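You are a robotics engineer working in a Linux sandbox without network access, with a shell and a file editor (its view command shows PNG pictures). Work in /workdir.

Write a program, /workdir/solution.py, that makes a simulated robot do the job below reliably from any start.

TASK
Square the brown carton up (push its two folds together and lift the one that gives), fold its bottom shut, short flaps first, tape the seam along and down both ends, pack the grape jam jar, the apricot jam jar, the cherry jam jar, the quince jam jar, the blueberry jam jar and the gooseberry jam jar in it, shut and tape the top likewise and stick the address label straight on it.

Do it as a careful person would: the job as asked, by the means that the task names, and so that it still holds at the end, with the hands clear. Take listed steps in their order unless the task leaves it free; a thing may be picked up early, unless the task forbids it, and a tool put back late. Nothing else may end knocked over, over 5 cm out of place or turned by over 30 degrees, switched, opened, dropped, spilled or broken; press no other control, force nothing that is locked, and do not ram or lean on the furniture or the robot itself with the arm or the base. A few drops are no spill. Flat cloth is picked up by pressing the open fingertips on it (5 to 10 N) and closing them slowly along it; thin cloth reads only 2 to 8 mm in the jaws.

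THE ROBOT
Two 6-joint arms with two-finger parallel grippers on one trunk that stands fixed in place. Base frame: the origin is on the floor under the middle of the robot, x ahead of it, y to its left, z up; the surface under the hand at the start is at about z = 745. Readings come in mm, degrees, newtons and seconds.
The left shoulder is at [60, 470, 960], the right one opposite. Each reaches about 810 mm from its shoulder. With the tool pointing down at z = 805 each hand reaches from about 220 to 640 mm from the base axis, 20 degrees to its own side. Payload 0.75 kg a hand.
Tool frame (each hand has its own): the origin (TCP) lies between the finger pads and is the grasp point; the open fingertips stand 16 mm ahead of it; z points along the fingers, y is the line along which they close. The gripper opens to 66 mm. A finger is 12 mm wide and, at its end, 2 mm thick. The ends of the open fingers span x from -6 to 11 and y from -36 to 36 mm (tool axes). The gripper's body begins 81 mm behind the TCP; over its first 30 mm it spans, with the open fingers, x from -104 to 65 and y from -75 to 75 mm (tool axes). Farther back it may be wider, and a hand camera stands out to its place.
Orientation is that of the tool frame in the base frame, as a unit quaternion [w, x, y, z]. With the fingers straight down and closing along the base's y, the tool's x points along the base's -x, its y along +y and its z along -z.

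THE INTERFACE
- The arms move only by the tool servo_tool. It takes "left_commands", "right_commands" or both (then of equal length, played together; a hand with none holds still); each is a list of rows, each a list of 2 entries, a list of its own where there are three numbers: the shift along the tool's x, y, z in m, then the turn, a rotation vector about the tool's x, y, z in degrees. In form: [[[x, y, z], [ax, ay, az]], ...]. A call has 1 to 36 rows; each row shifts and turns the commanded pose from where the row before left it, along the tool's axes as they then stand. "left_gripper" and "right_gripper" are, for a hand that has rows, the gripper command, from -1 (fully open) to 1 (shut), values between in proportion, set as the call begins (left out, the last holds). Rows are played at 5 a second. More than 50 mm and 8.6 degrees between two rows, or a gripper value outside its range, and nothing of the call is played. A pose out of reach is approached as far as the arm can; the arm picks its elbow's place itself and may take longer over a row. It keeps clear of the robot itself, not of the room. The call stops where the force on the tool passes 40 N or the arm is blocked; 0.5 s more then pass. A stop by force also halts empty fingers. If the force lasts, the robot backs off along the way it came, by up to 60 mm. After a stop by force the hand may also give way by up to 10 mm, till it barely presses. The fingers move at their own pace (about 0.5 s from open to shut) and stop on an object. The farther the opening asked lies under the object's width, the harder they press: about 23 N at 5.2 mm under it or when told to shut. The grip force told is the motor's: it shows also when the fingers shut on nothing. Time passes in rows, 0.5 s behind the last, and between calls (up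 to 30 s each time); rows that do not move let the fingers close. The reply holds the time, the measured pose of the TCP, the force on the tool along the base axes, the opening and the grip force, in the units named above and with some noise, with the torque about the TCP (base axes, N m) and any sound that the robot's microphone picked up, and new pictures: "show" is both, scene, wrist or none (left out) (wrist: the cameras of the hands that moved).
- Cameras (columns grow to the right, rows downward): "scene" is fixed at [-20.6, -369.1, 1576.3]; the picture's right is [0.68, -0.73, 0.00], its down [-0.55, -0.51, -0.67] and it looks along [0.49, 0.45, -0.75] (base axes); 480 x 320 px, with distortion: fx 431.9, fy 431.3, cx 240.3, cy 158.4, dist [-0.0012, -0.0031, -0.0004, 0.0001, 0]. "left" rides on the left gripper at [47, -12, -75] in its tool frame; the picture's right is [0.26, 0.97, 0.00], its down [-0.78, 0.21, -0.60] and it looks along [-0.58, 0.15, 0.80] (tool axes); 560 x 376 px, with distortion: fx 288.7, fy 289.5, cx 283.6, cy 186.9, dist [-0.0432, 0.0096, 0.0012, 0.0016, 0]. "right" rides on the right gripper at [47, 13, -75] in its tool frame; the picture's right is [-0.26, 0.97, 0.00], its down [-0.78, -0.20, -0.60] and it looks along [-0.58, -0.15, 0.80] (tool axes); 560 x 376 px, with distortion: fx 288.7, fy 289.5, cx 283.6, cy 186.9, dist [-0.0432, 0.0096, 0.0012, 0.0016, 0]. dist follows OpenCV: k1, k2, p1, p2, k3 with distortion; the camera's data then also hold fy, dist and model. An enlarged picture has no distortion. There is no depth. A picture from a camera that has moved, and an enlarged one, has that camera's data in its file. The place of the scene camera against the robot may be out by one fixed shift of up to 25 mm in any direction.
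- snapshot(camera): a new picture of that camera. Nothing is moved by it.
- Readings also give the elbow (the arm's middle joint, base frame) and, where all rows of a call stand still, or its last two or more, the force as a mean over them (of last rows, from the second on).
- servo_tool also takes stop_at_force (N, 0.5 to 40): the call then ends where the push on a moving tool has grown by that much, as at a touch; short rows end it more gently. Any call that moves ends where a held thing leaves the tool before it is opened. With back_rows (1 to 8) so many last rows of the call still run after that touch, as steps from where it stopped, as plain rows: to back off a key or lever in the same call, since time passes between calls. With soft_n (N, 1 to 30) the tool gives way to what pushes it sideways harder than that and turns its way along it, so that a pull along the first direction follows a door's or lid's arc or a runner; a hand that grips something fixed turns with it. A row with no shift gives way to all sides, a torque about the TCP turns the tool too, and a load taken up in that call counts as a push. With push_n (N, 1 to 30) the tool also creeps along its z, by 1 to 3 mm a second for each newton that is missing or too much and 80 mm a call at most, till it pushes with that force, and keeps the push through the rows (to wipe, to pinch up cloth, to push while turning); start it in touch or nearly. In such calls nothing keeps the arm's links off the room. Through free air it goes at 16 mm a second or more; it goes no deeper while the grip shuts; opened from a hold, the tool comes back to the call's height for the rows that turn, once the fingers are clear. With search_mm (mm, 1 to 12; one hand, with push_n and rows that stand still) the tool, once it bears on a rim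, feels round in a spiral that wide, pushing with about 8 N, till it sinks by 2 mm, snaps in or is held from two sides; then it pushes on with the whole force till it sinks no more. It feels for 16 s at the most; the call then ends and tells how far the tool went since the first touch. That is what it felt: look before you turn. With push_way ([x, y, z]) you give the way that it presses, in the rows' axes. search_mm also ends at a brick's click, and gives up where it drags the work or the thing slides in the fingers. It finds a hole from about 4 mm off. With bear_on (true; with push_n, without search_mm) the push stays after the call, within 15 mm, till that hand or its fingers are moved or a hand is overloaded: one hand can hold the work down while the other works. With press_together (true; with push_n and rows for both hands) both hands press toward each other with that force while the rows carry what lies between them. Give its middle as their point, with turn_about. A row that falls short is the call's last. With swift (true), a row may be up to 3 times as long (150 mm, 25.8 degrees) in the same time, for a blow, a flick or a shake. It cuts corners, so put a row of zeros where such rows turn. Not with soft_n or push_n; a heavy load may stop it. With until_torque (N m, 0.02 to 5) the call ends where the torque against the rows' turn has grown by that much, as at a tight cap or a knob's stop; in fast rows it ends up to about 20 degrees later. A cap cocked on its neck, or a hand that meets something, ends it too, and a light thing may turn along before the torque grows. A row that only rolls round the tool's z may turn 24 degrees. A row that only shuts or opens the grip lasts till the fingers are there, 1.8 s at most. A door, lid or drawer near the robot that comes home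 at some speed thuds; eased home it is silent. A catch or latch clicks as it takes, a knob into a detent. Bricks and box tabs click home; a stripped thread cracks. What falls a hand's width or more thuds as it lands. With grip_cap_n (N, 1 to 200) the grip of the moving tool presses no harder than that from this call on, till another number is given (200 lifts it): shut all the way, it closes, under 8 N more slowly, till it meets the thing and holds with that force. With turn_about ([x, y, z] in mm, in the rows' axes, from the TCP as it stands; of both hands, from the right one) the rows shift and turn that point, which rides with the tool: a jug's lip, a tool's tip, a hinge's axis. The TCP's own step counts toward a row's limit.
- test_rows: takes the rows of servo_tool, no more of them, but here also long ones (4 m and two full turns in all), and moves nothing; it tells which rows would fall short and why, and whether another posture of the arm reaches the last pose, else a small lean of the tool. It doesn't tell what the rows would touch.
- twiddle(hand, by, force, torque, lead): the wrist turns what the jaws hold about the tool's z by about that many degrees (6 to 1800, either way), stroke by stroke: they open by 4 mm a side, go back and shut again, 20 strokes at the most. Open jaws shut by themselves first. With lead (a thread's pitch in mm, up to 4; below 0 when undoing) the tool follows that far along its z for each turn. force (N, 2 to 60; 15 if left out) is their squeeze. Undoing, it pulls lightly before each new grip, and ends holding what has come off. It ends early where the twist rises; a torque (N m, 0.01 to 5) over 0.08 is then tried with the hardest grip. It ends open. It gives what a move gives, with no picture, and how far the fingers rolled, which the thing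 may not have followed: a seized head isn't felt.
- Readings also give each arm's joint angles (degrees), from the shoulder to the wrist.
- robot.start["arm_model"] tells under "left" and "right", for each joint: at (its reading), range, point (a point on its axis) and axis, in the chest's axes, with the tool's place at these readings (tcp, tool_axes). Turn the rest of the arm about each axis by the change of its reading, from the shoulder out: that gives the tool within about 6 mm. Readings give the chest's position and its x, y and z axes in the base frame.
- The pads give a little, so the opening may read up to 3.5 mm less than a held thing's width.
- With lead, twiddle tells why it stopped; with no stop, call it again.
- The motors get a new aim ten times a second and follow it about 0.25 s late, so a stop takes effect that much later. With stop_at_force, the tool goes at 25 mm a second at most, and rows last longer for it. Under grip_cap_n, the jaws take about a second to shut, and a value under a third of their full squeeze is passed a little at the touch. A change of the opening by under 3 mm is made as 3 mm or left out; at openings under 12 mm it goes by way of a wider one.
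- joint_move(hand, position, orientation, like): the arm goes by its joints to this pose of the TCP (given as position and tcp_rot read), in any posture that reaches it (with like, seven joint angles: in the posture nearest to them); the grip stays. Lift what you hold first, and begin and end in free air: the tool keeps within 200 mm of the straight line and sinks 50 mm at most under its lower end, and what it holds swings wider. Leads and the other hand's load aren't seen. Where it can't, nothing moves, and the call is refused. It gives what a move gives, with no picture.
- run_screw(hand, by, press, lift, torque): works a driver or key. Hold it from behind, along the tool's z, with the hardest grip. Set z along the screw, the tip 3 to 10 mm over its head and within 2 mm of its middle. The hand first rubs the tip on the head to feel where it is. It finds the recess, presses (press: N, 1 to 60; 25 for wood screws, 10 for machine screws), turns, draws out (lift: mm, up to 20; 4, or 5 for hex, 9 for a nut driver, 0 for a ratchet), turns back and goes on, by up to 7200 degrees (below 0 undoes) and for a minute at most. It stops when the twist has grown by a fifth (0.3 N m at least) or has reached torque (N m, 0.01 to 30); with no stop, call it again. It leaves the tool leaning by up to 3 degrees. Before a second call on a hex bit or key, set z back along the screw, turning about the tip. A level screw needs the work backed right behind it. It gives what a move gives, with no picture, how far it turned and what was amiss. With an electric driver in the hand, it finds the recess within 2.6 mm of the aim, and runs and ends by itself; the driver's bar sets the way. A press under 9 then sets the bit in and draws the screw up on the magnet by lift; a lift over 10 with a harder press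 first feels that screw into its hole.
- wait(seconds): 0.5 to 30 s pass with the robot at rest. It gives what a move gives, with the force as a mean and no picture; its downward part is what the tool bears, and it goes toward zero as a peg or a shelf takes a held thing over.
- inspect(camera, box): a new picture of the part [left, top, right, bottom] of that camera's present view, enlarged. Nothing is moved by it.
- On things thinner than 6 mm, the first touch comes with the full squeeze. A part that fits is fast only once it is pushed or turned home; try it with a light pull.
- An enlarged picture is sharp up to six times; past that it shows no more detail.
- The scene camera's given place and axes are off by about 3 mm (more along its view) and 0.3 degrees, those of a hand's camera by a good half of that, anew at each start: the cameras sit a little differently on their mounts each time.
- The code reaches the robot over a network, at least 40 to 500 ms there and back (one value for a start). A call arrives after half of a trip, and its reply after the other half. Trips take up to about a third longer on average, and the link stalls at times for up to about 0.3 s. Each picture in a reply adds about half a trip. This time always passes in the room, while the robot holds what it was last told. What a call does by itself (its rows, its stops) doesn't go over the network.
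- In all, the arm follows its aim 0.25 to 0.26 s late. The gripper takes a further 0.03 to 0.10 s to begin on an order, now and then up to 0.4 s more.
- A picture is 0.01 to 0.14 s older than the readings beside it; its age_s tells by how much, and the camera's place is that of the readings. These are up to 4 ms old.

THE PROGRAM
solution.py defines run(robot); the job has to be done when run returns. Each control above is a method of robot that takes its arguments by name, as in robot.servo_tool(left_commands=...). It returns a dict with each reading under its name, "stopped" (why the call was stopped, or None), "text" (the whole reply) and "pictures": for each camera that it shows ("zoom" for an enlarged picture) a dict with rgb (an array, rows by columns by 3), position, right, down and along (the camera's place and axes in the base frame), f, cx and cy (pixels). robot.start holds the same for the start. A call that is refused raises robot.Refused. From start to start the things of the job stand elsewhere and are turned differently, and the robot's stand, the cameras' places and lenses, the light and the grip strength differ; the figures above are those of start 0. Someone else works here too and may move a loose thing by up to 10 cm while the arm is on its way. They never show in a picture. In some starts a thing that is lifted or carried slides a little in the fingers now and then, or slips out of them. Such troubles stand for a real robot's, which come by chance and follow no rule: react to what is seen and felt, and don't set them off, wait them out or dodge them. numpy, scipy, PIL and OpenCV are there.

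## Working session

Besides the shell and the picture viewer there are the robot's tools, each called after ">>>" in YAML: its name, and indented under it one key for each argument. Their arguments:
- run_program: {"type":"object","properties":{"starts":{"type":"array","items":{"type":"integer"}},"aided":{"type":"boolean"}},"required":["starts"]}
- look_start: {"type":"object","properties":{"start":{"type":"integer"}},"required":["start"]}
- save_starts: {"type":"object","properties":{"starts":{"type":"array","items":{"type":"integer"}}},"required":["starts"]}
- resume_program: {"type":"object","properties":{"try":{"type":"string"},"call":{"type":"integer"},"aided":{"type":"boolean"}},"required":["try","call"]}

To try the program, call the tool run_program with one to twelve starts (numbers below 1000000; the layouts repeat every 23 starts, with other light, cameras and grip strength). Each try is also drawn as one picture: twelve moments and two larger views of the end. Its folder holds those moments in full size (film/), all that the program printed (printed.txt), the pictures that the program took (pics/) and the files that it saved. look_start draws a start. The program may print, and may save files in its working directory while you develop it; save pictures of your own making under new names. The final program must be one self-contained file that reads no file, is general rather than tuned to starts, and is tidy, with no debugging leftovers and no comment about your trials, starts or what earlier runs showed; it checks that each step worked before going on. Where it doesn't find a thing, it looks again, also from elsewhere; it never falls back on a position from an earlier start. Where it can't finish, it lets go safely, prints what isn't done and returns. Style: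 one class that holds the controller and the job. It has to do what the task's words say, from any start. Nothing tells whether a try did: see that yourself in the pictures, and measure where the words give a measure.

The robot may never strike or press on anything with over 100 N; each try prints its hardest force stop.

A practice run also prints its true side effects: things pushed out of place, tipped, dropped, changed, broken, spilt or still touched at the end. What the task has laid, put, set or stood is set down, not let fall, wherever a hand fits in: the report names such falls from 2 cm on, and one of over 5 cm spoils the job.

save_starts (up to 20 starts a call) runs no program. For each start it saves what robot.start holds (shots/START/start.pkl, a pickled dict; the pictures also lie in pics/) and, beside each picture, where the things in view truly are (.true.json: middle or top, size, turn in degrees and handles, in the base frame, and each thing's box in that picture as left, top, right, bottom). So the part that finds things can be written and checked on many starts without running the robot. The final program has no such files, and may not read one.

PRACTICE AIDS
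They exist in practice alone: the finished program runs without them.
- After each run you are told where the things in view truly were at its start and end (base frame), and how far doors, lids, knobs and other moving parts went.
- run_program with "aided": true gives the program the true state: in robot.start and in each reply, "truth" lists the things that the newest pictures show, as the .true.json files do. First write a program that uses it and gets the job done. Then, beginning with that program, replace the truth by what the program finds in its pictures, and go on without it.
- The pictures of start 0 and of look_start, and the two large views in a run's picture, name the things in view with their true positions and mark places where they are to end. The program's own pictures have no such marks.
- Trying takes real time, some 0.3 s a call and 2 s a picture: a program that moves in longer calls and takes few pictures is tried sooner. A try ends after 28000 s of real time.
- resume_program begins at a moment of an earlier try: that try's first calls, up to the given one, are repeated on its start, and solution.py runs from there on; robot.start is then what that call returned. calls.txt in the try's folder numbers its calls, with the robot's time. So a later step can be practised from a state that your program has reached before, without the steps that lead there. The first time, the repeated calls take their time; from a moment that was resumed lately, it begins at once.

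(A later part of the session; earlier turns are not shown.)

```bash
cd /workdir && cat p2_img.py p2b_fit.py
```

```text
# ---------------------------------------------------------------------- pictures

def project(view, points):
    """Pixels of base-frame points in a view; points behind the camera land far outside."""
    X = (np.asarray(points, float) - view["C"]) @ view["R"]
    z = np.maximum(X[..., 2], 1e-3)
    x, y = np.clip(X[..., 0] / z, -2, 2), np.clip(X[..., 1] / z, -2, 2)
    k1, k2, p1, p2, _ = view["dist"]
    r2 = x * x + y * y
    g = 1 + k1 * r2 + k2 * r2 * r2
    return np.stack([view["cx"] + view["f"] * (x * g + 2 * p1 * x * y + p2 * (r2 + 2 * x * x)),
                     view["cy"] + view["fy"] * (y * g + p1 * (r2 + 2 * y * y) + 2 * p2 * x * y)], -1)


def sample(image, pixels, nearest=False):
    """The image's values at an array of pixels; zero outside."""
    u = np.asarray(pixels, np.float32)
    if not u.size:
        return np.zeros(u.shape[:-1] + image.shape[2:])
    flat = u if u.ndim == 3 else u.reshape(1, -1, 2)
    out = cv2.remap(image, flat[..., 0], flat[..., 1], cv2.INTER_NEAREST if nearest else cv2.INTER_LINEAR)
    return out.reshape(u.shape[:-1] + image.shape[2:])


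def clear_of_fingers(rgb):
    """Mask of a hand's picture without the large black shapes at its lower rim."""
    level = cv2.GaussianBlur(rgb.max(2), (0, 0), 1.5)
    dark = (level < 0.27 * np.percentile(level, 85)).astype(np.uint8)
    _, parts = cv2.connectedComponents(cv2.morphologyEx(dark, cv2.MORPH_OPEN, np.ones((5, 5))))
    rim = np.r_[parts[-1], parts[110:, 0], parts[110:, -1]]
    return cv2.erode(1 - np.isin(parts, rim[rim > 0]).astype(np.uint8), np.ones((7, 7)), borderValue=0)


def camera_pose(view, errors):
    """Where a hand's camera truly is, given the errors of the joints' zeros, of its seat and of the pedestal."""
    p, R = fk(arm_at(view["hand"], errors[12:]), view["q"] + errors[:6])
    place, axes = view["in_tool"]
    return p + R @ (place + errors[6:9]), R @ rot(errors[9:12]) @ axes


def table_features(view):
    """SIFT features of the view laid flat on the table: places, rays and descriptors."""
    cell, height = 1.25, TABLE + 5
    x, y = np.meshgrid(np.arange(170, 900, cell), np.arange(-750, 750, cell))
    plane = np.stack([x, y, np.full_like(x, height)], -1)
    pixels = project(view, plane)
    flat = sample(cv2.cvtColor(view["rgb"], cv2.COLOR_RGB2GRAY), pixels)
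    mask = sample(cv2.erode(view["clear"], np.ones((7, 7))), pixels, nearest=True)
    mask[np.linalg.norm(plane - view["C"], axis=-1) > 2.0 * (view["C"][2] - TABLE)] = 0
    sift = cv2.SIFT_create(contrastThreshold=0.01, edgeThreshold=12)
    keys = {(round(k.pt[0]), round(k.pt[1])): k for k in sift.detect(flat, mask) if k.size > 3}
    for key in keys.values():
        key.angle = 0
    keys, descriptors = sift.compute(flat, list(keys.values()))
    if len(keys) < 10:
        return None
    places = np.array([[170 + k.pt[0] * cell, -750 + k.pt[1] * cell, height] for k in keys])
    return places, (places - view["C"]) @ view["R"], np.sqrt(descriptors / descriptors.sum(1, keepdims=True))


def matched_rays(one, other):
    """Pairs of rays to the same marks on the table, from the features of two views."""
    distance = np.sqrt(np.maximum(2 - 2 * one[2] @ other[2].T, 0))
    distance[np.linalg.norm(one[0][:, None] - other[0], axis=2) > 95] = 2
    nearest, two = distance.argmin(1), np.partition(distance, 1, axis=1)
    mutual = distance.argmin(0)[nearest] == np.arange(len(nearest))
    i = np.flatnonzero(mutual & (two[:, 0] < np.minimum(0.85 * two[:, 1], 0.55)))
    if len(i) >= 10:
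        _, inliers = cv2.findHomography(one[0][i, :2], other[0][nearest[i], :2], cv2.RANSAC, 2.5)
        if inliers is not None and inliers.sum() >= 10:
            i = i[inliers[:, 0] > 0][:80]
            return np.stack([one[1][i], other[1][nearest[i]]], 1)
    return np.zeros((0, 2, 3))


def common_marks(views):
    """For each mark that two views share: the numbers of those views, and their rays to it."""
    features = [(k, found) for k, found in enumerate(map(table_features, views)) if found]
    matches = [((a, b), matched_rays(one, other)) for a, one in features for b, other in features if b < a]
    pairs = np.array([pair for pair, rays in matches for _ in rays])
    if len(pairs) < 200:
        raise RuntimeError("the table shows too few marks")
    return pairs, np.concatenate([rays for _, rays in matches])


# ---------------------------------------------------------------------- colours

def log_colours(rgb):
    """Log brightness, and the log ratios of red to green and of green to blue."""
    r, g, b = np.log(cv2.GaussianBlur(rgb.astype(np.float32), (0, 0), 0.7) + 6).transpose(2, 0, 1)
    return np.stack([(r + g) / 2, r - g, g - b], -1)


def table_tint(views):
    """By how much a camera's colour ratios on the table differ from those of its wood in white light."""
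    x, y = np.meshgrid(np.arange(280, 600, 8), np.arange(-600, 600, 8))
    plane, seen = np.stack([x, y, np.full_like(x, TABLE)], -1), []
    for view in views:
        pixels = project(view, plane)
        seen.append(sample(log_colours(view["rgb"]), pixels)[sample(view["clear"], pixels, nearest=True) > 0, 1:])
    red, yellow = np.concatenate(seen).T
    red, excess = red[red > 0.13], (yellow - red)[red > 0.13]
    wood = excess < np.percentile(excess, 20)
    for _ in range(6):
        wood = abs(excess - np.median(excess[wood])) < 0.05
    return np.median(red[wood]) + vec(0, np.median(excess[wood])) - WOOD


def likeness(view, colour):
    """How much each pixel looks like the named colour (0 to 1), and then its log colours."""
    if colour not in view:
        light, red, yellow = (log_colours(view["rgb"]) - np.float32([0, *view["tint"]])).transpose(2, 0, 1)
        depth = np.hypot(red, yellow)
        if colour == "card":
            tests = (yellow - 0.92 * red - 0.1) / 0.09, (red - 0.04) / 0.05, light - 2.6
        elif colour == "white":
            tests = (0.22 - depth) / 0.1, (light - np.percentile(light, 85) + 0.45) / 0.3
        else:
            hue, width, least = HUES[colour]
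            tests = 2 - 2 * abs(wrap(np.degrees(np.arctan2(yellow, red)) - hue)) / width, (depth - least) / 0.15, light - 3
        view[colour] = np.stack([np.prod(np.clip(tests, 0, 1), 0), light, red, yellow], -1).astype(np.float32)
    return view[colour]


# ---------------------------------------------------------------------- fitting sheets to pictures
# A sheet is a block whose faces look along its y. A shape makes sheets of a row of numbers: x, y, yaw and more.

def level(middle, yaw, length, width, thickness=0.1):
    return middle, rot(EZ, yaw) @ rot(EX, 90), vec(length, thickness, width) / 2


def disc(middle, radius, thickness):
    return [level(middle, yaw, 2 * radius, 0.27 * radius, thickness) for yaw in range(0, 180, 15)]


def lid_shape(x):
    return disc(x - 5 * EZ, JAR_RADIUS - 1, 10)


def gun_shape(x):
    middle, axes = vec(*x[:2], GUN_LEVEL), rot(EZ, x[2])
    return [level(middle + 5 * axes[:, 0], x[2], 134, 22, 20), *disc(middle + axes @ ROLL + 26 * EZ, 38, 0.1)]


def label_shape(x, height=LABEL_LEVEL):
    return [level(vec(*x[:2], height), x[2], LABEL_LENGTH, LABEL_WIDTH)]


def board_shape(x):
    return [level(vec(*x[:2], TABLE + 5), x[2], 270, 180, 10)]


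def leaflet_shape(x):
    return [block((-210, 0, 0), (210, 2, 282), vec(*x[:2], TABLE), rot(EZ, x[2] - 90) @ rot(EX, -20))]


LOOKS = {"tape gun": ("red", gun_shape), "label": ("white", label_shape), "board": ("card", board_shape),
         "leaflet": ("white", leaflet_shape), **{name: (name, lid_shape) for name in JARS}}


def first_hits(origin, ways, blocks):
    """For rays along unit ways: the number of the first block met (-1 for none), and how far off it is."""
    middles, axes, halves = map(np.array, zip(*blocks))
    start = np.einsum("bj,bjk->bk", origin - middles, axes)
    step = 1 / (np.einsum("nj,bjk->nbk", ways, axes, optimize=True) + 1e-9)
    near, far = (-start * step - halves * abs(step)).max(2), (-start * step + halves * abs(step)).min(2)
    distance = np.where((near < far) & (near > 0), near, 9999)
    return np.where(distance.min(1) < 9999, distance.argmin(1), -1), distance.min(1)


@cache
def rim_of(length, width):
    """Points round a rectangle of these half sizes in the plane of x and z, and the outward ways there."""
    def spaced(half):
        return np.linspace(-half, half, 2 * max(1, round(half / 6)) + 1)[1::2]

    return np.array([(a * length, 0, t, a, 0, 0) for a in (-1, 1) for t in spaced(width)]
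                    + [(t, 0, a * width, 0, 0, a) for a in (-1, 1) for t in spaced(length)])


def rims(sheets):
    """Points round the sheets: the number of each one's sheet, its place and its outward way."""
    parts = [(k, middle, axes, rim_of(half[0], half[2])) for k, (middle, axes, half) in enumerate(sheets)]
    return (np.concatenate([[k] * len(rim) for k, _, _, rim in parts]),
            np.concatenate([middle + rim[:, :3] @ axes.T for _, middle, axes, rim in parts]),
            np.concatenate([rim[:, 3:] @ axes.T for _, _, axes, rim in parts]))


def seen_edges(origin, sheets, others=()):
    """The rim points that show as edges from a place: their numbers, places and ways across, and which are outline."""
    owner, points, outward = rims(sheets)
    _, axes, halves = map(np.array, zip(*sheets))
    normals, rays = axes[owner, :, 1], points - origin
    distance = np.linalg.norm(rays, axis=1, keepdims=True)
    across = np.cross(rays, np.cross(outward, normals))
    across *= (np.sign((across * outward).sum(1)) / np.linalg.norm(across, axis=1))[:, None]
    points = points + across * (halves[owner, 1] * abs((across * normals).sum(1)))[:, None]
    front, depth = first_hits(origin, (points - across - origin) / distance, [*sheets, *others])
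    behind, beyond = first_hits(origin, (points + 3 * across - origin) / distance, sheets)
    flush = (behind >= 0) & (abs(beyond - distance[:, 0]) < 25) & (abs((axes[behind, :, 1] * normals).sum(1)) > 0.96)
    i = np.flatnonzero(((front == owner) | (depth > distance[:, 0] - 8)) & ~flush)
    return i, points[i], across[i], behind[i] < 0


def edge_offsets(view, colour, points, across, outline, reach):
    """Each point's pixel, mm per pixel across its edge, how far that way the picture has an edge, and how clear."""
    pixels = project(view, points)
    normal = project(view, points + across) - pixels
    scale = np.linalg.norm(normal, axis=1, keepdims=True)
    normal, steps = normal / scale, np.arange(-16, 17) * np.maximum(0.7, reach * scale / 7)
    lines = pixels[:, None] + steps[..., None] * normal[:, None]
    profile = sum(sample(likeness(view, colour), lines + t * normal[:, None, ::-1] * (1, -1)) for t in range(-4, 5, 2)) / 5
    drop = 0.4 * (profile[:, :-4] - profile[:, 4:]) + 0.6 * (profile[:, 1:-3] - profile[:, 3:-1])
    contrast, steps = np.tanh(np.linalg.norm(drop[..., 1:], axis=-1) / 0.3), steps[:, 2:-2]
    strength = np.where(outline[:, None], 0.7 * drop[..., 0] + 0.3 * contrast, 0.7 * contrast).clip(0)
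    weights = (strength * np.exp(-0.5 * (steps / (reach * scale + 0.7)) ** 2)) ** 6 + 1e-30
    weights *= abs(np.arange(steps.shape[1]) - weights.argmax(1)[:, None]) <= 2
    weights /= weights.sum(1, keepdims=True)
    return pixels, normal / scale, (weights * steps).sum(1) / scale[:, 0], (weights * strength).sum(1)


def fit(views, colour, shape, start, spread, others=(), reaches=(10, 7, 5, 4, 3, 2, 2)):
    """Move the shape's numbers, by about their spread at most, till its edges lie on those in the views.

    Gives the numbers, and for each edge point in sight how well the pictures bear it out (0 to 1).
    """
    x, free, support = vec(*start), np.flatnonzero(spread), []
    for reach in reaches:
        sheets, support = shape(x), []
        moves = np.array([rims(shape(x + 0.1 * np.eye(len(x))[k]))[1] for k in free]) / 0.1 - rims(sheets)[1] / 0.1
        stiffness = vec(*spread)[free] ** -2
        H, pull = np.diag(stiffness), (start - x)[free] * stiffness
        for view in views:
            found = seen_edges(view["C"], sheets, [*others, *view["arm"]])
            clear = sample(view["clear"], project(view, found[1]), nearest=True) > 0
            if clear.any():
                i, points, across, outline = (part[clear] for part in found)
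                pixels, normal, offset, strength = edge_offsets(view, colour, points, across, outline, reach)
                J = ((project(view, points + moves[:, i]) - pixels) * normal).sum(2)
                weight = 0.3 * strength**2 / (reach**2 / 2 + offset**2)
                H, pull = H + J * weight @ J.T, pull + J @ (weight * offset)
                foreign = sample(likeness(view, colour), project(view, points - 5 * across))[:, 0] < 0.15
                support += list(np.where(foreign & outline & (colour == "card"), -0.3,
                                         np.minimum(strength / 0.45, 1) * np.exp(-(offset / 3.5) ** 2)))
        x[free] += np.linalg.solve(H, pull)
    return x, np.array(support)


def merit(support):
    """How much speaks for a fit, less what speaks against it."""
    return (support - 0.35).sum()


def likeliest(fits, lead=0):
    """The fit with the most merit, given the first one's lead."""
    return fits[np.argmax([merit(support) + lead * (k == 0) for k, (_, support) in enumerate(fits)])]


def borne_out(support):
    return support.sum() / (len(support) + 3)


def search(views, colour, shape, guess, span, turns, pitch=8):
    """The three likeliest starts for a fit, from a sweep of the shape's outline over places and turns."""
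    grid = np.mgrid[-span:span + 1:pitch, -span:span + 1:pitch, :1].reshape(3, -1).T
    images = [np.where(view["clear"], likeness(view, colour)[..., 0] + 1, -99).astype(np.float32) for view in views]
    found = []
    for turn in turns:
        x, total = guess + turn * np.eye(len(guess))[2], -1e-6 * (grid**2).sum(1)
        sheets = shape(x)
        for view, image in zip(views, images):
            _, points, across, outline = seen_edges(view["C"], sheets)
            inside, outside = (sample(image, project(view, grid[:, None] + (points + side * pitch * across)[outline]), True)
                               for side in (-0.7, 0.7))
            total += np.where(np.minimum(inside, outside) > 0, inside - outside, 0).sum(1)
        x[:2] += grid[total.argmax(), :2]
        found.append((total.max(), x))
    return [x for _, x in sorted(found, key=lambda pair: -pair[0])[:3]]


def locate(views, colour, shape, guess, spread, span, turns=(0,), others=(), lead=1):
    """The best fit of the shape within the span and the turns of the guess."""
    starts = [guess, *search(views, colour, shape, guess, span, turns)]
    return likeliest([fit(views, colour, shape, start, spread, others) for start in starts], lead)



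def carton_spread(state):
    """How far each of the carton's numbers may be off; the flaps of a flat or shut one stay as they are."""
    return CARTON_SPREAD * ((np.arange(13) < 5) | (state[4] > 15 and not is_shut(state)))


def fit_carton(views, guesses, others, span=110, turns=(0, -8, 8, -16, 16)):
    """The carton's state that suits the views best, near one of the guesses or with another skew and other flaps."""
    def from_(start):
        return fit(views, "card", plates, start, carton_spread(start), others)

    def scan(k, values):
        one = np.arange(13) == k
        trials = [fit(views, "card", plates, np.where(one, value, found[0]), one * 12, others, (7, 4, 2)) for value in values]
        return likeliest([found, from_(likeliest(trials)[0])], 5)

    found = likeliest([locate(views, "card", plates, guess, carton_spread(guess), span, turns, others, 3)
                       for guess in guesses], 12)
    found = scan(4, range(5, 140, 15))
    if carton_spread(found[0])[5]:
        for k in range(5, 9):
            found = scan(k, range(-30, 106, 15))
    for jolt in np.random.default_rng(0).normal(0, 0.35, (8, 13)) * CARTON_SPREAD * (np.arange(13) < 5):
        found = likeliest([found, from_(found[0] + jolt)], 2)
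    return found


def slots_in(views, flat):
    """How much darker than the card beside them the places are where the flat's upper side should have its slots."""
    middle, u, v = ground(flat)
    across, along = np.arange(-11, 12) + SHORT - LONG, np.arange(58, 110, 4)
    depths = []
    for view, side in product(views, (-1, 1)):
        pixels = project(view, middle + 2 * BOARD * EZ + across[:, None, None] * u + side * along[:, None] * v)
        if sample(view["clear"], pixels, nearest=True).all():
            light = sample(likeness(view, "card"), pixels)[..., 1].mean(1)
            depths.append((np.minimum(light[:-8], light[8:]) - light[4:-4]).max())
    return np.mean(depths or 0)


def seat_of(x):
    """The point of the gun at the TCP and the tool's axes, in the gun's frame, from that point's x and z and the pitch."""
    return vec(x[0], 0, x[1]), down(0, -x[2])


def fit_seat(view):
    """How the gun sits in the jaws: roughly by the red patch that its handle makes, then by the handle's edges.

    The handle is so near the camera that it is fitted at five times its size.
    """
    def patch(x):
        point, R = seat_of(x)
        points = 5 * (edges - point) @ R
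        rays = (points - near["C"]) @ near["R"]
        hull = cv2.convexHull(project(near, points[abs(rays[:, :2]).max(1) < 1.9 * rays[:, 2]]).astype(np.int32))
        return redness[cv2.fillConvexPoly(np.zeros(redness.shape, np.uint8), hull, 1) > 0].sum()

    def handle(x):
        point, R = seat_of(x)
        return [(5 * (middle - point) @ R, R.T @ axes, 5 * half)
                for middle, axes, half in (level(vec(20, 0, 17), 0, 98, 13), block((-29, 10.9, -13), (67, 11, 12)))]

    (p, R), colours = view["tool"], likeness(view, "red")
    near = {**view, "C": 5 * (view["C"] - p) @ R, "R": R.T @ view["R"], "arm": []}
    edges = np.array([(x, a * y, b * z) for x, a, b, (y, z) in product(range(-65, 70, 2), (-1, 1), (-1, 1), ((11, 12), (6, 17)))])
    redness = (colours[..., 2] - colours[..., 3] > np.maximum(0.25, 14 * np.exp(-colours[..., 1]))) - 0.3
    rough = max((vec(47, z, pitch) for z in (-9, -7, -5) for pitch in np.arange(-25, 52, 1.5)), key=patch)
    return fit([near], "red", handle, rough, (3, 2, 2), reaches=(12, 10, 7, 5, 3, 2))
```

```bash
cd /workdir && cat p3_ctl.py p4_vis.py
```

```text
class Packer:
    """The controller of both arms, the camera work and the job.

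    Whatever goes wrong in a step raises RuntimeError; the step is then tried anew from a fresh look.
    """

    def __init__(self, robot):
        self.robot, self.last = robot, robot.start
        self.arm = dict(AS_READ)
        self.errors = {hand: np.zeros(14) for hand in HANDS}
        self.load = {hand: NO_LOAD for hand in HANDS}
        self.command, self.q, self.slack, self.push = {}, {}, {}, {}
        self.things = {"unseen": [block((0, -900, 0), (900, 900, TABLE + 110)),
                                  block((0, -320, 0), (20, 320, 400), vec(590, 0, TABLE), rot(EY, 20))]}
        self.tint = {hand: np.zeros(2) for hand in HANDS}
        self.places, self.doubts, self.way_back = {}, {}, {}
        self.box, self.seat, self.heard, self.strips = None, GRASP, "", [0, 0]
        for hand in HANDS:
            self.resync(hand)

    # ------------------------------------------------------------------ arm control

    def call(self, tool, **arguments):
        reply = getattr(self.robot, tool)(**arguments)
        if "left_position" in reply:
            self.last = reply
        self.heard += str(reply.get("heard", ""))
        return reply

    def read_pose(self, hand):
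        w, x, y, z = self.last[hand + "_tcp_rot"]
        return vec(*self.last[hand + "_position"]), Rotation.from_quat([x, y, z, w]).as_matrix()

    def read_joints(self, hand):
        q = np.delete(vec(*self.last[hand + "_joint angles"]), 2)
        exact = ik(AS_READ[hand], self.read_pose(hand), q)
        return q if exact is None or abs(exact - q).max() > 1 else exact

    def measured(self, hand):
        """Where the tool truly is."""
        return fk(self.arm[hand], self.read_joints(hand) + self.errors[hand][:6])

    def aim(self, hand):
        """Where the tool was last meant to be."""
        return fk(self.arm[hand], self.q[hand])

    def lag(self, hand, spot=TIP):
        """How far a point of the tool is from where it was meant to be."""
        (p, R), (p0, R0) = self.measured(hand), self.aim(hand)
        return p + R @ spot - p0 - R0 @ spot

    def resync(self, hand):
        """Take the present pose as the commanded one, as the robot does after a stop."""
        self.command[hand] = self.read_pose(hand)
        self.q[hand] = self.read_joints(hand) + self.errors[hand][:6]
        self.slack[hand], self.push[hand] = np.zeros(6), np.r_[0, 0, 0, TIP]

    def release(self, hand):
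        """Note that the hand holds nothing any more."""
        self.load[hand] = NO_LOAD
        self.way_back.pop(hand, None)

    def motor_pose(self, hand):
        """The pose to command so that the soft joints come to their aim against gravity, friction and the push."""
        give = sag(self.arm[hand], self.q[hand], self.load[hand], self.push[hand])
        drag = (FRICTION + FRICTION_OF_LOAD * abs(give)) * self.slack[hand]
        return fk(AS_READ[hand], self.q[hand] - give + drag - self.errors[hand][:6])

    def check(self, reply, hands):
        short = [hand for hand in hands if f"{hand} hand out of reach" in reply["text"]]
        for hand in HANDS if reply["stopped"] else short:
            self.resync(hand)
        for hand in hands:
            if f"({hand} hand): the held thing left" in (reply["stopped"] or ""):
                self.release(hand)
        if reply["stopped"] or short:
            raise RuntimeError(reply["stopped"] or f"the {short[0]} hand fell short")

    def play(self, paths, grips=None, pushes=None, **options):
        """Move the hands through their lists of poses together, and let them come to rest.

        On the way each hand's push goes over to the one given: a force and, if not the fingertips, its place.
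        """
        count, plans = max(len(poses) for poses in paths.values()), {}
        for hand, poses in paths.items():
            angles = follow(self.arm[hand], poses, self.q[hand])
            if angles is None or margin(angles - self.errors[hand][:6]) < 1.5:
                raise RuntimeError(f"the {hand} hand can't reach its place")
            angles = [self.q[hand], *angles] + [angles[-1]] * (count + 2 - len(poses))
            slack, old, plans[hand] = self.slack[hand], self.push[hand], []
            new = np.r_[(pushes or {}).get(hand, old), TIP][:6]
            for k, (before, q) in enumerate(zip(angles, angles[1:])):
                slack = np.clip(slack + (q - before) / 0.15, -1, 1)
                plans[hand].append((q, slack, old + (new - old) * min(1, (k + 1) / count)))
            plans[hand].append((angles[-1], np.zeros(6), new))
        for first in range(0, count + 3, 36):
            arguments = dict(options)
            for hand, plan in plans.items():
                rows = arguments[hand + "_commands"] = []
                for self.q[hand], self.slack[hand], self.push[hand] in plan[first:first + 36]:
                    (p0, R0), (p, R) = self.command[hand], self.motor_pose(hand)
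                    share = 1 / max(1, np.linalg.norm(p - p0) / 49, np.linalg.norm(rotvec(R0.T @ R)) / 8.5)
                    shift, turn = share * (p - p0), share * rotvec(R0.T @ R)
                    rows.append([(shift @ R0 / 1000).tolist(), turn.tolist()])
                    self.command[hand] = p0 + shift, R0 @ rot(turn)
                if hand in (grips or {}):
                    arguments[hand + "_gripper"] = float(1 - np.clip(grips[hand], 0, 66) / 33)
            self.check(self.call("servo_tool", **arguments), paths)

    def move(self, hand, *waypoints, step=20.0, turn=6.0, about=TIP, grip=None, push=None, **options):
        poses = line(self.aim(hand), waypoints or [self.aim(hand)] * 2, step, turn, about)
        self.play({hand: poses}, None if grip is None else {hand: grip},
                  None if push is None else {hand: np.r_[push, about]}, **options)

    def move_both(self, makers, *keys, step=12.0, grip=None, pushes=None):
        """Both hands go in step through the poses that their makers give for the keys."""
        paths = {hand: [self.aim(hand)] for hand in HANDS}
        for key in keys:
            legs = {hand: line(paths[hand][-1], [makers[hand](*key)], step) for hand in HANDS}
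            count = max(len(leg) for leg in legs.values())
            for hand, leg in legs.items():
                (p0, R0), (p, R) = paths[hand][-1], leg[-1]
                paths[hand] += [tips_at((p0 + R0 @ TIP) * (1 - t) + (p + R @ TIP) * t, R0 @ rot(rotvec(R0.T @ R), t))
                                for t in np.arange(1, count + 1) / count]
        self.play({hand: poses[1:] for hand, poses in paths.items()},
                  None if grip is None else dict.fromkeys(HANDS, grip), pushes)

    def shift(self, hand, by, **options):
        self.move(hand, moved(self.aim(hand), by), **options)

    def grip(self, hand, width, **options):
        self.move(hand, grip=width, **options)
        return self.last[hand + "_gripper_width"]

    def settle(self, hand, within=1.2):
        """In free air, close up on the aim."""
        for _ in range(4):
            if np.linalg.norm(self.lag(hand)) < within:
                return
            error = self.q[hand] - self.read_joints(hand) - self.errors[hand][:6]
            self.slack[hand] = np.sign(error) * (abs(error) * LEVERS > within / 4)
            self.play({hand: [self.aim(hand)]})

    def bear(self, hand, force, spot=TIP, most=12.0):
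        """Press with the force, and tell how far from the aim the surface was met; the aim goes there."""
        way, total = unit(force), 0.0
        self.move(hand, push=force, about=spot)
        for _ in range(3):
            further = np.clip(total + self.lag(hand, spot) @ way, -most, most) - total
            if abs(further) < 1.5:
                break
            self.shift(hand, further * way, step=3)
            total += further
        return total * way

    def glide(self, hand, q):
        """Take a load gently to these joint angles, if the wrist needn't go straight on the way."""
        start = self.q[hand]
        if not self.load[hand][0] or min(start[4] * np.sign(q[4]), abs(q[4])) < 12:
            return False
        shares = (1 - cos(np.linspace(0, 180, 4 + int((abs(q - start) * LEVERS).max() / 13)))) / 2
        self.play({hand: [fk(self.arm[hand], start + share * (q - start)) for share in shares[1:]]})
        return True

    def swing(self, hand, q):
        """Go straight to these joint angles, by the joints."""
        before = self.q[hand]
        self.q[hand], self.slack[hand], self.push[hand] = q, np.zeros(6), np.r_[0, 0, 0, TIP]
        position, axes = self.motor_pose(hand)
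        x, y, z, w = Rotation.from_matrix(axes).as_quat().tolist()
        try:
            reply = self.call("joint_move", hand=hand, position=position.tolist(), orientation=[w, x, y, z],
                              like=np.insert(q - self.errors[hand][:6], 2, 0).tolist())
        except self.robot.Refused:
            self.q[hand] = before
            return False
        self.command[hand] = position, axes
        self.check(reply, [hand])
        if abs(self.read_joints(hand) + self.errors[hand][:6] - q).max() > 15:
            self.q[hand] = ik(self.arm[hand], self.aim(hand), self.read_joints(hand))
            raise RuntimeError(f"the {hand} arm came into another posture")
        return True

    # ------------------------------------------------------------------ planning

    def fixed(self, *but):
        """Blocks round everything on the table but the carton and the things named."""
        return [PLATFORM] + [b for name, blocks in self.things.items() if name not in but for b in blocks]

    def other_arm(self, hand):
        other = HANDS[hand == "left"]
        return arm_blocks(self.arm[other], self.q[other])

    def around(self, hand):
        """Blocks round all that a hand has to keep clear of on its way."""
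        return self.fixed() + self.other_arm(hand) + ([] if self.box is None else plates(self.box))

    def suits(self, hand, poses, blocks=None, width=66.0, q=None):
        """How well a path suits the arm (below 0: not at all), and its joint angles in the best posture."""
        arm = self.arm[hand]
        if any(ik(arm, pose) is None for pose in poses):
            return -999.0, None
        poses = line(poses[0], poses, 35, 12)
        firsts = [ik(arm, poses[0], flip=flip) for flip in (0, 1)] if q is None else [q]
        angles = max((follow(arm, poses, first) for first in firsts), key=comfort)
        value, blocks = comfort(angles), self.fixed() if blocks is None else blocks
        if value > -15 and blocks:
            value = min(value, min(clearance(arm, q, blocks, width) for q in angles) - 3)
        return value, angles

    def choose(self, hand, maker, options, keys, blocks=None, width=66.0):
        """The maker of poses bound to the option that suits the arm at the keys, and how well it does."""
        def score(option):
            return self.suits(hand, [maker(*option, *key) for key in keys], blocks, width)[0]

        option, value = best(options, score)
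        self.note("choose", hand, round(value), option)
        return partial(maker, *option or ()), value

    def plan(self, hand, *arguments, **options):
        maker, value = self.choose(hand, *arguments, **options)
        if value < -8:
            raise RuntimeError(f"the {hand} hand has no room")
        return maker

    def room(self, hand, q, blocks):
        """The distance of the arm and its load from the blocks."""
        room, points = clearance(self.arm[hand], q, blocks), self.load[hand][2]
        if len(points):
            p, R = fk(self.arm[hand], q)
            room = min(room, gaps(p + points @ R.T, blocks).min())
        return room

    def route(self, hand, goal):
        """Joint angles by way of which the arm gets to the goal through free air."""
        arm, start = self.arm[hand], self.q[hand]
        blocks = self.around(hand) + [TABLE_TOP]
        ends = [(q, self.room(hand, q, blocks)) for q in (start, goal)]

        def free(a, b):
            return all(self.room(hand, q, blocks) >= min(30, *[room - 3 + abs(q - end).max() / 2 for end, room in ends])
                       for q in np.linspace(a, b, 3 + int(abs(b - a).max() / 3))[1:-1])

        def exits(q):
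            pose = fk(arm, q)
            ways = [ik(arm, moved(backed(pose, back), up * EZ), q)
                    for up, back in ((70, 0), (50, 50), (0, 80), (150, 0), (130, 80))]
            return [[]] + [[way] for way in ways if margin(way) > 6 and free(q, way)]

        if free(start, goal):
            return [goal]
        random = np.random.default_rng(0)
        pairs = sorted(product(exits(start), exits(goal)), key=lambda pair: len(pair[0] + pair[1]))
        for attempt in range(len(pairs) + 600):
            (out, back), between = pairs[attempt % len(pairs)], []
            if attempt >= len(pairs):
                share = random.random(6) if attempt % 2 else random.random()
                q = start + (goal - start) * share + random.normal([0, -15, -10, 0, 0, 0], [15, 15, 15, 20, 20, 20])
                if margin(q) < 8 or abs(q[4]) < 12 or q[2] < 30 or self.room(hand, q, blocks) < 30:
                    continue
                between = [q]
            legs = (out or [start]) + between + (back or [goal])
            if all(free(a, b) for a, b in zip(legs, legs[1:])):
                return out + between + back + [goal]
        raise RuntimeError(f"the {hand} arm finds no free way")

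    def go(self, hand, *poses):
        """Travel through free air to the first pose, in the posture that suits all of them best."""
        value, angles = self.suits(hand, poses, [])
        if value < -10:
            raise RuntimeError(f"the {hand} hand can't reach its place")
        legs = self.route(hand, angles[0])
        while legs:
            if self.glide(hand, legs[0]) or self.swing(hand, legs[0]):
                legs.pop(0)
            elif abs(legs[0] - self.q[hand]).max() > 8:
                legs.insert(0, (legs[0] + self.q[hand]) / 2)
            else:
                raise RuntimeError(f"the {hand} arm finds no free way")

    def go_both(self, makers, keys):
        for hand in HANDS:
            self.go(hand, *[makers[hand](*key) for key in keys])

    def park(self, hand):
        """Take the hand aside, to where its camera overlooks the middle of the table."""
        pose = looking(hand, vec(350, 0, TABLE + 80), 78 * SIDE[hand], 45, 520)
        if np.linalg.norm(self.aim(hand)[0] - pose[0]) > 20:
            self.go(hand, pose)
        if self.last[hand + "_gripper_width"] < 60:
            self.grip(hand, 66)

    # ------------------------------------------------------------------ cameras

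    def view(self, hand):
        """A new picture of a hand's camera, with the camera put where it truly is."""
        picture = self.call("snapshot", camera=hand)["pictures"][hand]
        axes = Rotation.from_matrix(np.c_[picture["right"], picture["down"], picture["along"]]).as_matrix()
        p, R = self.read_pose(hand)
        view = {key: picture[key] for key in ("rgb", "f", "fy", "cx", "cy", "dist")}
        view.update(hand=hand, q=self.read_joints(hand), in_tool=((picture["position"] - p) @ R, R.T @ axes),
                    tool=self.measured(hand), arm=self.other_arm(hand), tint=self.tint[hand],
                    clear=clear_of_fingers(picture["rgb"]))
        view["C"], view["R"] = camera_pose(view, self.errors[hand])
        return view

    def survey(self):
        """Pictures of the whole table from both hands, in varied postures."""
        stations = [(350, 420, 1070, 0, 15, 0), (420, 560, 1080, 75, 8, 0), (340, 240, 1060, 25, 15, 0),
                    (330, 190, 1050, 95, 0, 0), (250, 310, 960, 110, 30, -40), (430, 140, 920, 0, -20, -30),
                    (290, 20, 1030, -10, 40, 50), (400, 40, 980, -80, 40, 50), (280, 290, 1040, -30, 40, 30)]
        views = []
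        for hand in HANDS:
            self.park(hand)
        for hand, s in SIDE.items():
            for x, y, z, yaw, pitch, roll in stations:
                self.go(hand, (vec(x, -s * y, z), down(s * yaw, pitch, s * roll)))
                views.append(self.view(hand))
            self.park(hand)
        return views

    def calibrate(self, views, pairs, rays, blocks=()):
        """Find the errors of both arms and their cameras that make all views agree.

        The marks that the pairs of rays go to lie on the table or on top of the blocks.
        """
        spread = np.tile([2, 0.4, 0.4, 3, 3, 3, 1.8, 1.8, 1.8, 0.18, 0.18, 0.18, 0.2, 0.2], 2)

        def on_table(x):
            errors = dict(zip(HANDS, x.reshape(2, -1)))
            C, R = (np.array(a)[pairs] for a in zip(*[camera_pose(view, errors[view["hand"]]) for view in views]))
            ways = np.einsum("nkij,nkj->nki", R, rays)
            ways /= -ways[..., 2:]
            return C + ways * (C[..., 2:] - TABLE), ways

        def misfit(x):
            gap, parallax = (a[:, 0, :2] - a[:, 1, :2] for a in on_table(x))
            return (gap - heights[:, None] * parallax).ravel()

        x, heights = np.concatenate([self.errors[hand] for hand in HANDS]), np.zeros(len(pairs))
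        places, ways = on_table(x)
        for height in np.arange(0, 78, 0.5) if blocks else ():
            heights[gaps((places - height * ways).mean(1), blocks) <= 0.25] = height
        for scale in (4, 2, 1.5, 1, 1, 1, 1) if blocks else (30, 15, 8, 5, 4, 3, 3):
            r = misfit(x)
            J = np.array([misfit(x + d) - r for d in np.eye(len(x)) * 1e-3]).T / 1e-3
            weighted = J.T * (0.1 / (scale**2 + (r * r).reshape(-1, 2).sum(1).repeat(2)))
            x = x - np.linalg.solve(weighted @ J + np.diag(spread**-2), weighted @ r + x / spread**2)
        self.note("calibrated", len(pairs), np.median(abs(misfit(x))).round(2), x.reshape(2, -1).round(2).tolist())
        if blocks and np.median(abs(misfit(x))) > 1.2:
            raise RuntimeError("the pictures don't agree")
        for hand, errors in zip(HANDS, x.reshape(2, -1)):
            self.q[hand] = self.q[hand] + (errors - self.errors[hand])[:6]
            self.errors[hand], self.arm[hand] = errors, arm_at(hand, errors[12:])
        for view in views:
            view["C"], view["R"] = camera_pose(view, self.errors[view["hand"]])

    def look(self, hand, target, yaw, rises=(60, 70, 50), distances=(340, 300, 400)):
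        """A view of the target from about this direction, as near to it as suits the arm."""
        options = [(target, yaw + turn, rise, distance) for turn in (0, 20, -20, 40, -40, 70, -70)
                   for distance in distances for rise in rises]
        self.go(hand, self.plan(hand, partial(looking, hand), options, [()], self.around(hand))())
        if self.last[hand + "_gripper_width"] < 60:
            self.grip(hand, 66)
        return self.view(hand)

    def put(self, name, place):
        self.places[name], self.things[name] = place, bulk(name, place)

    def sight(self, name, views, guess, span, turns=(0,), spread=(10, 10, 6)):
        """Search the views for a thing round the guess, and tell whether it was found."""
        place, support = locate(views, *LOOKS[name], guess, spread, span, turns)
        self.note_sight(name, place, support)
        if borne_out(support) > 0.33:
            self.put(name, place)
        return borne_out(support) > 0.33

    def sight_all(self, views):
        """Search the survey for all things, each in its part of the table."""
        missing = [name for name in JARS if not self.sight(name, views, vec(440, 330, LID_LEVEL), 290, spread=(10, 10, 0))]
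        missing += [name for name, x, y, span, turns in (("tape gun", 330, -450, 200, range(-40, 41, 8)),
                                                         ("label", 480, -260, 200, range(-60, 61, 10)))
                    if not self.sight(name, [view for view in views if view["hand"] == "right"], vec(x, y, 0), span, turns)]
        if missing:
            raise RuntimeError("not to be seen: " + ", ".join(missing))
        jars = np.array([self.places[name][:2] for name in JARS])
        guess = vec(*np.median(jars, 0), yaw_of(np.linalg.svd(jars - jars.mean(0))[2][0]))
        if not self.sight("board", views, guess, 40, range(-30, 31, 10)):
            self.put("board", guess)
        if not self.sight("leaflet", views[::2], vec(630, 0, 0), 120, range(-24, 25, 6), (20, 20, 8)):
            self.put("leaflet", vec(590, 0, 0))
        flat, _ = locate(views[2::3] + views[6::9], "card", plates, carton(400, 0, 0, 90, 2),
                         CARTON_SPREAD * (np.arange(13) < 3), 170, range(-90, 90, 8))
        self.box = max((flat, changed(flat, yaw=wrap(flat[2] + 180))), key=partial(slots_in, views))

    def find_things(self):
        """Survey the table, calibrate the arms on its grain, and find everything on it."""
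        views = self.survey()
        marks = common_marks(views)
        self.calibrate(views, *marks)
        for hand in HANDS:
            self.tint[hand][:] = table_tint([view for view in views if view["hand"] == hand])
        self.sight_all(views)
        self.calibrate(views, *marks, self.fixed("tape gun", "leaflet", "unseen")[1:] + plates(self.box))
        self.sight_all(views)
        self.things.pop("unseen", None)
        self.find_carton()

    def find(self, hand, name, yaw, aside=(0, 0, 0), **options):
        """Look at a thing, and from elsewhere too, until it is seen twice at one place."""
        views, turns = [], (0,) if name in JARS else (0, -8, 8, -16, 16, -24, 24, -32, 32)
        for turn, span in ((0, 110), (50, 110), (-50, 160), (0, 220), (50, 220)):
            before = self.places[name]
            views.append(self.look(hand, vec(*before[:2], TABLE + 60) + aside, yaw + turn, **options))
            if self.sight(name, views[-2:], before, span, turns) and abs(self.places[name] - before).max() < 7:
                return
        raise RuntimeError(f"the {name} isn't to be seen")

    def find_carton(self, *guesses, hands=HANDS):
        """Look at the carton, which should be near one of these states; if it isn't, search for it."""
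        guesses = guesses or [self.box]
        self.box = guesses[0]
        for hand in hands:
            self.park(hand)
        views, others = [self.view(hand) for hand in hands], self.fixed("leaflet")[1:]
        found = fit_carton(views, guesses, others)
        if borne_out(found[1]) < 0.55 or abs(found[0] - self.box)[:2].max() > 45:
            self.box = found[0]
            for hand in hands:
                views.append(self.look(hand, carton_pose(self.box)[0], 45 * SIDE[hand], (55, 45), (450, 400)))
                self.park(hand)
            found = fit_carton(views, [found[0], *guesses], others)
        if borne_out(found[1]) < 0.5:
            found = likeliest([found, fit_carton(views, postures(found[0]), others, 170, range(-180, 180, 10))], 15)
        self.note_box(views, guesses, *found)
        if borne_out(found[1]) < 0.3:
            self.box = guesses[0]
            raise RuntimeError("the carton isn't to be seen")
        self.box = found[0]
        turned = changed(self.box, yaw=wrap(self.box[2] + 180))
        if self.box[4] < 15 and slots_in(views, turned) > slots_in(views, self.box) + 0.15:
            self.box = turned

    def check_place(self, name, before, place, support):
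        """Have a thing looked for that doesn't seem to be at its place, unless it has just been found there again."""
        doubted = self.doubts.pop(name, before + 99)
        if abs(place - before)[:3].max() < 7 and (support - 0.37).sum() > -0.5:
            return place
        if abs(doubted - before)[:3].max() < 5:
            return before
        self.doubts[name] = before
        raise RuntimeError(f"the {name} isn't where it was")

    def confirm(self, *hands):
        """Just before a touch: the carton's state, if it is still where it was seen."""
        views = [self.view(hand) for hand in hands or HANDS]
        found = locate(views, "card", plates, self.box, carton_spread(self.box), 110, (0, -12, 12),
                       self.fixed("leaflet")[1:], 8)
        self.note_box(views, [self.box], *found)
        return self.check_place("carton", self.box, *found)

    def confirm_thing(self, hand, name):
        """Likewise for another thing."""
        found = fit([self.view(hand)], *LOOKS[name], self.places[name], (5, 5, 0.5) if name in JARS else (2, 2, 2))
        self.note_sight(name, *found)
        return self.check_place(name, self.places[name], *found)
```

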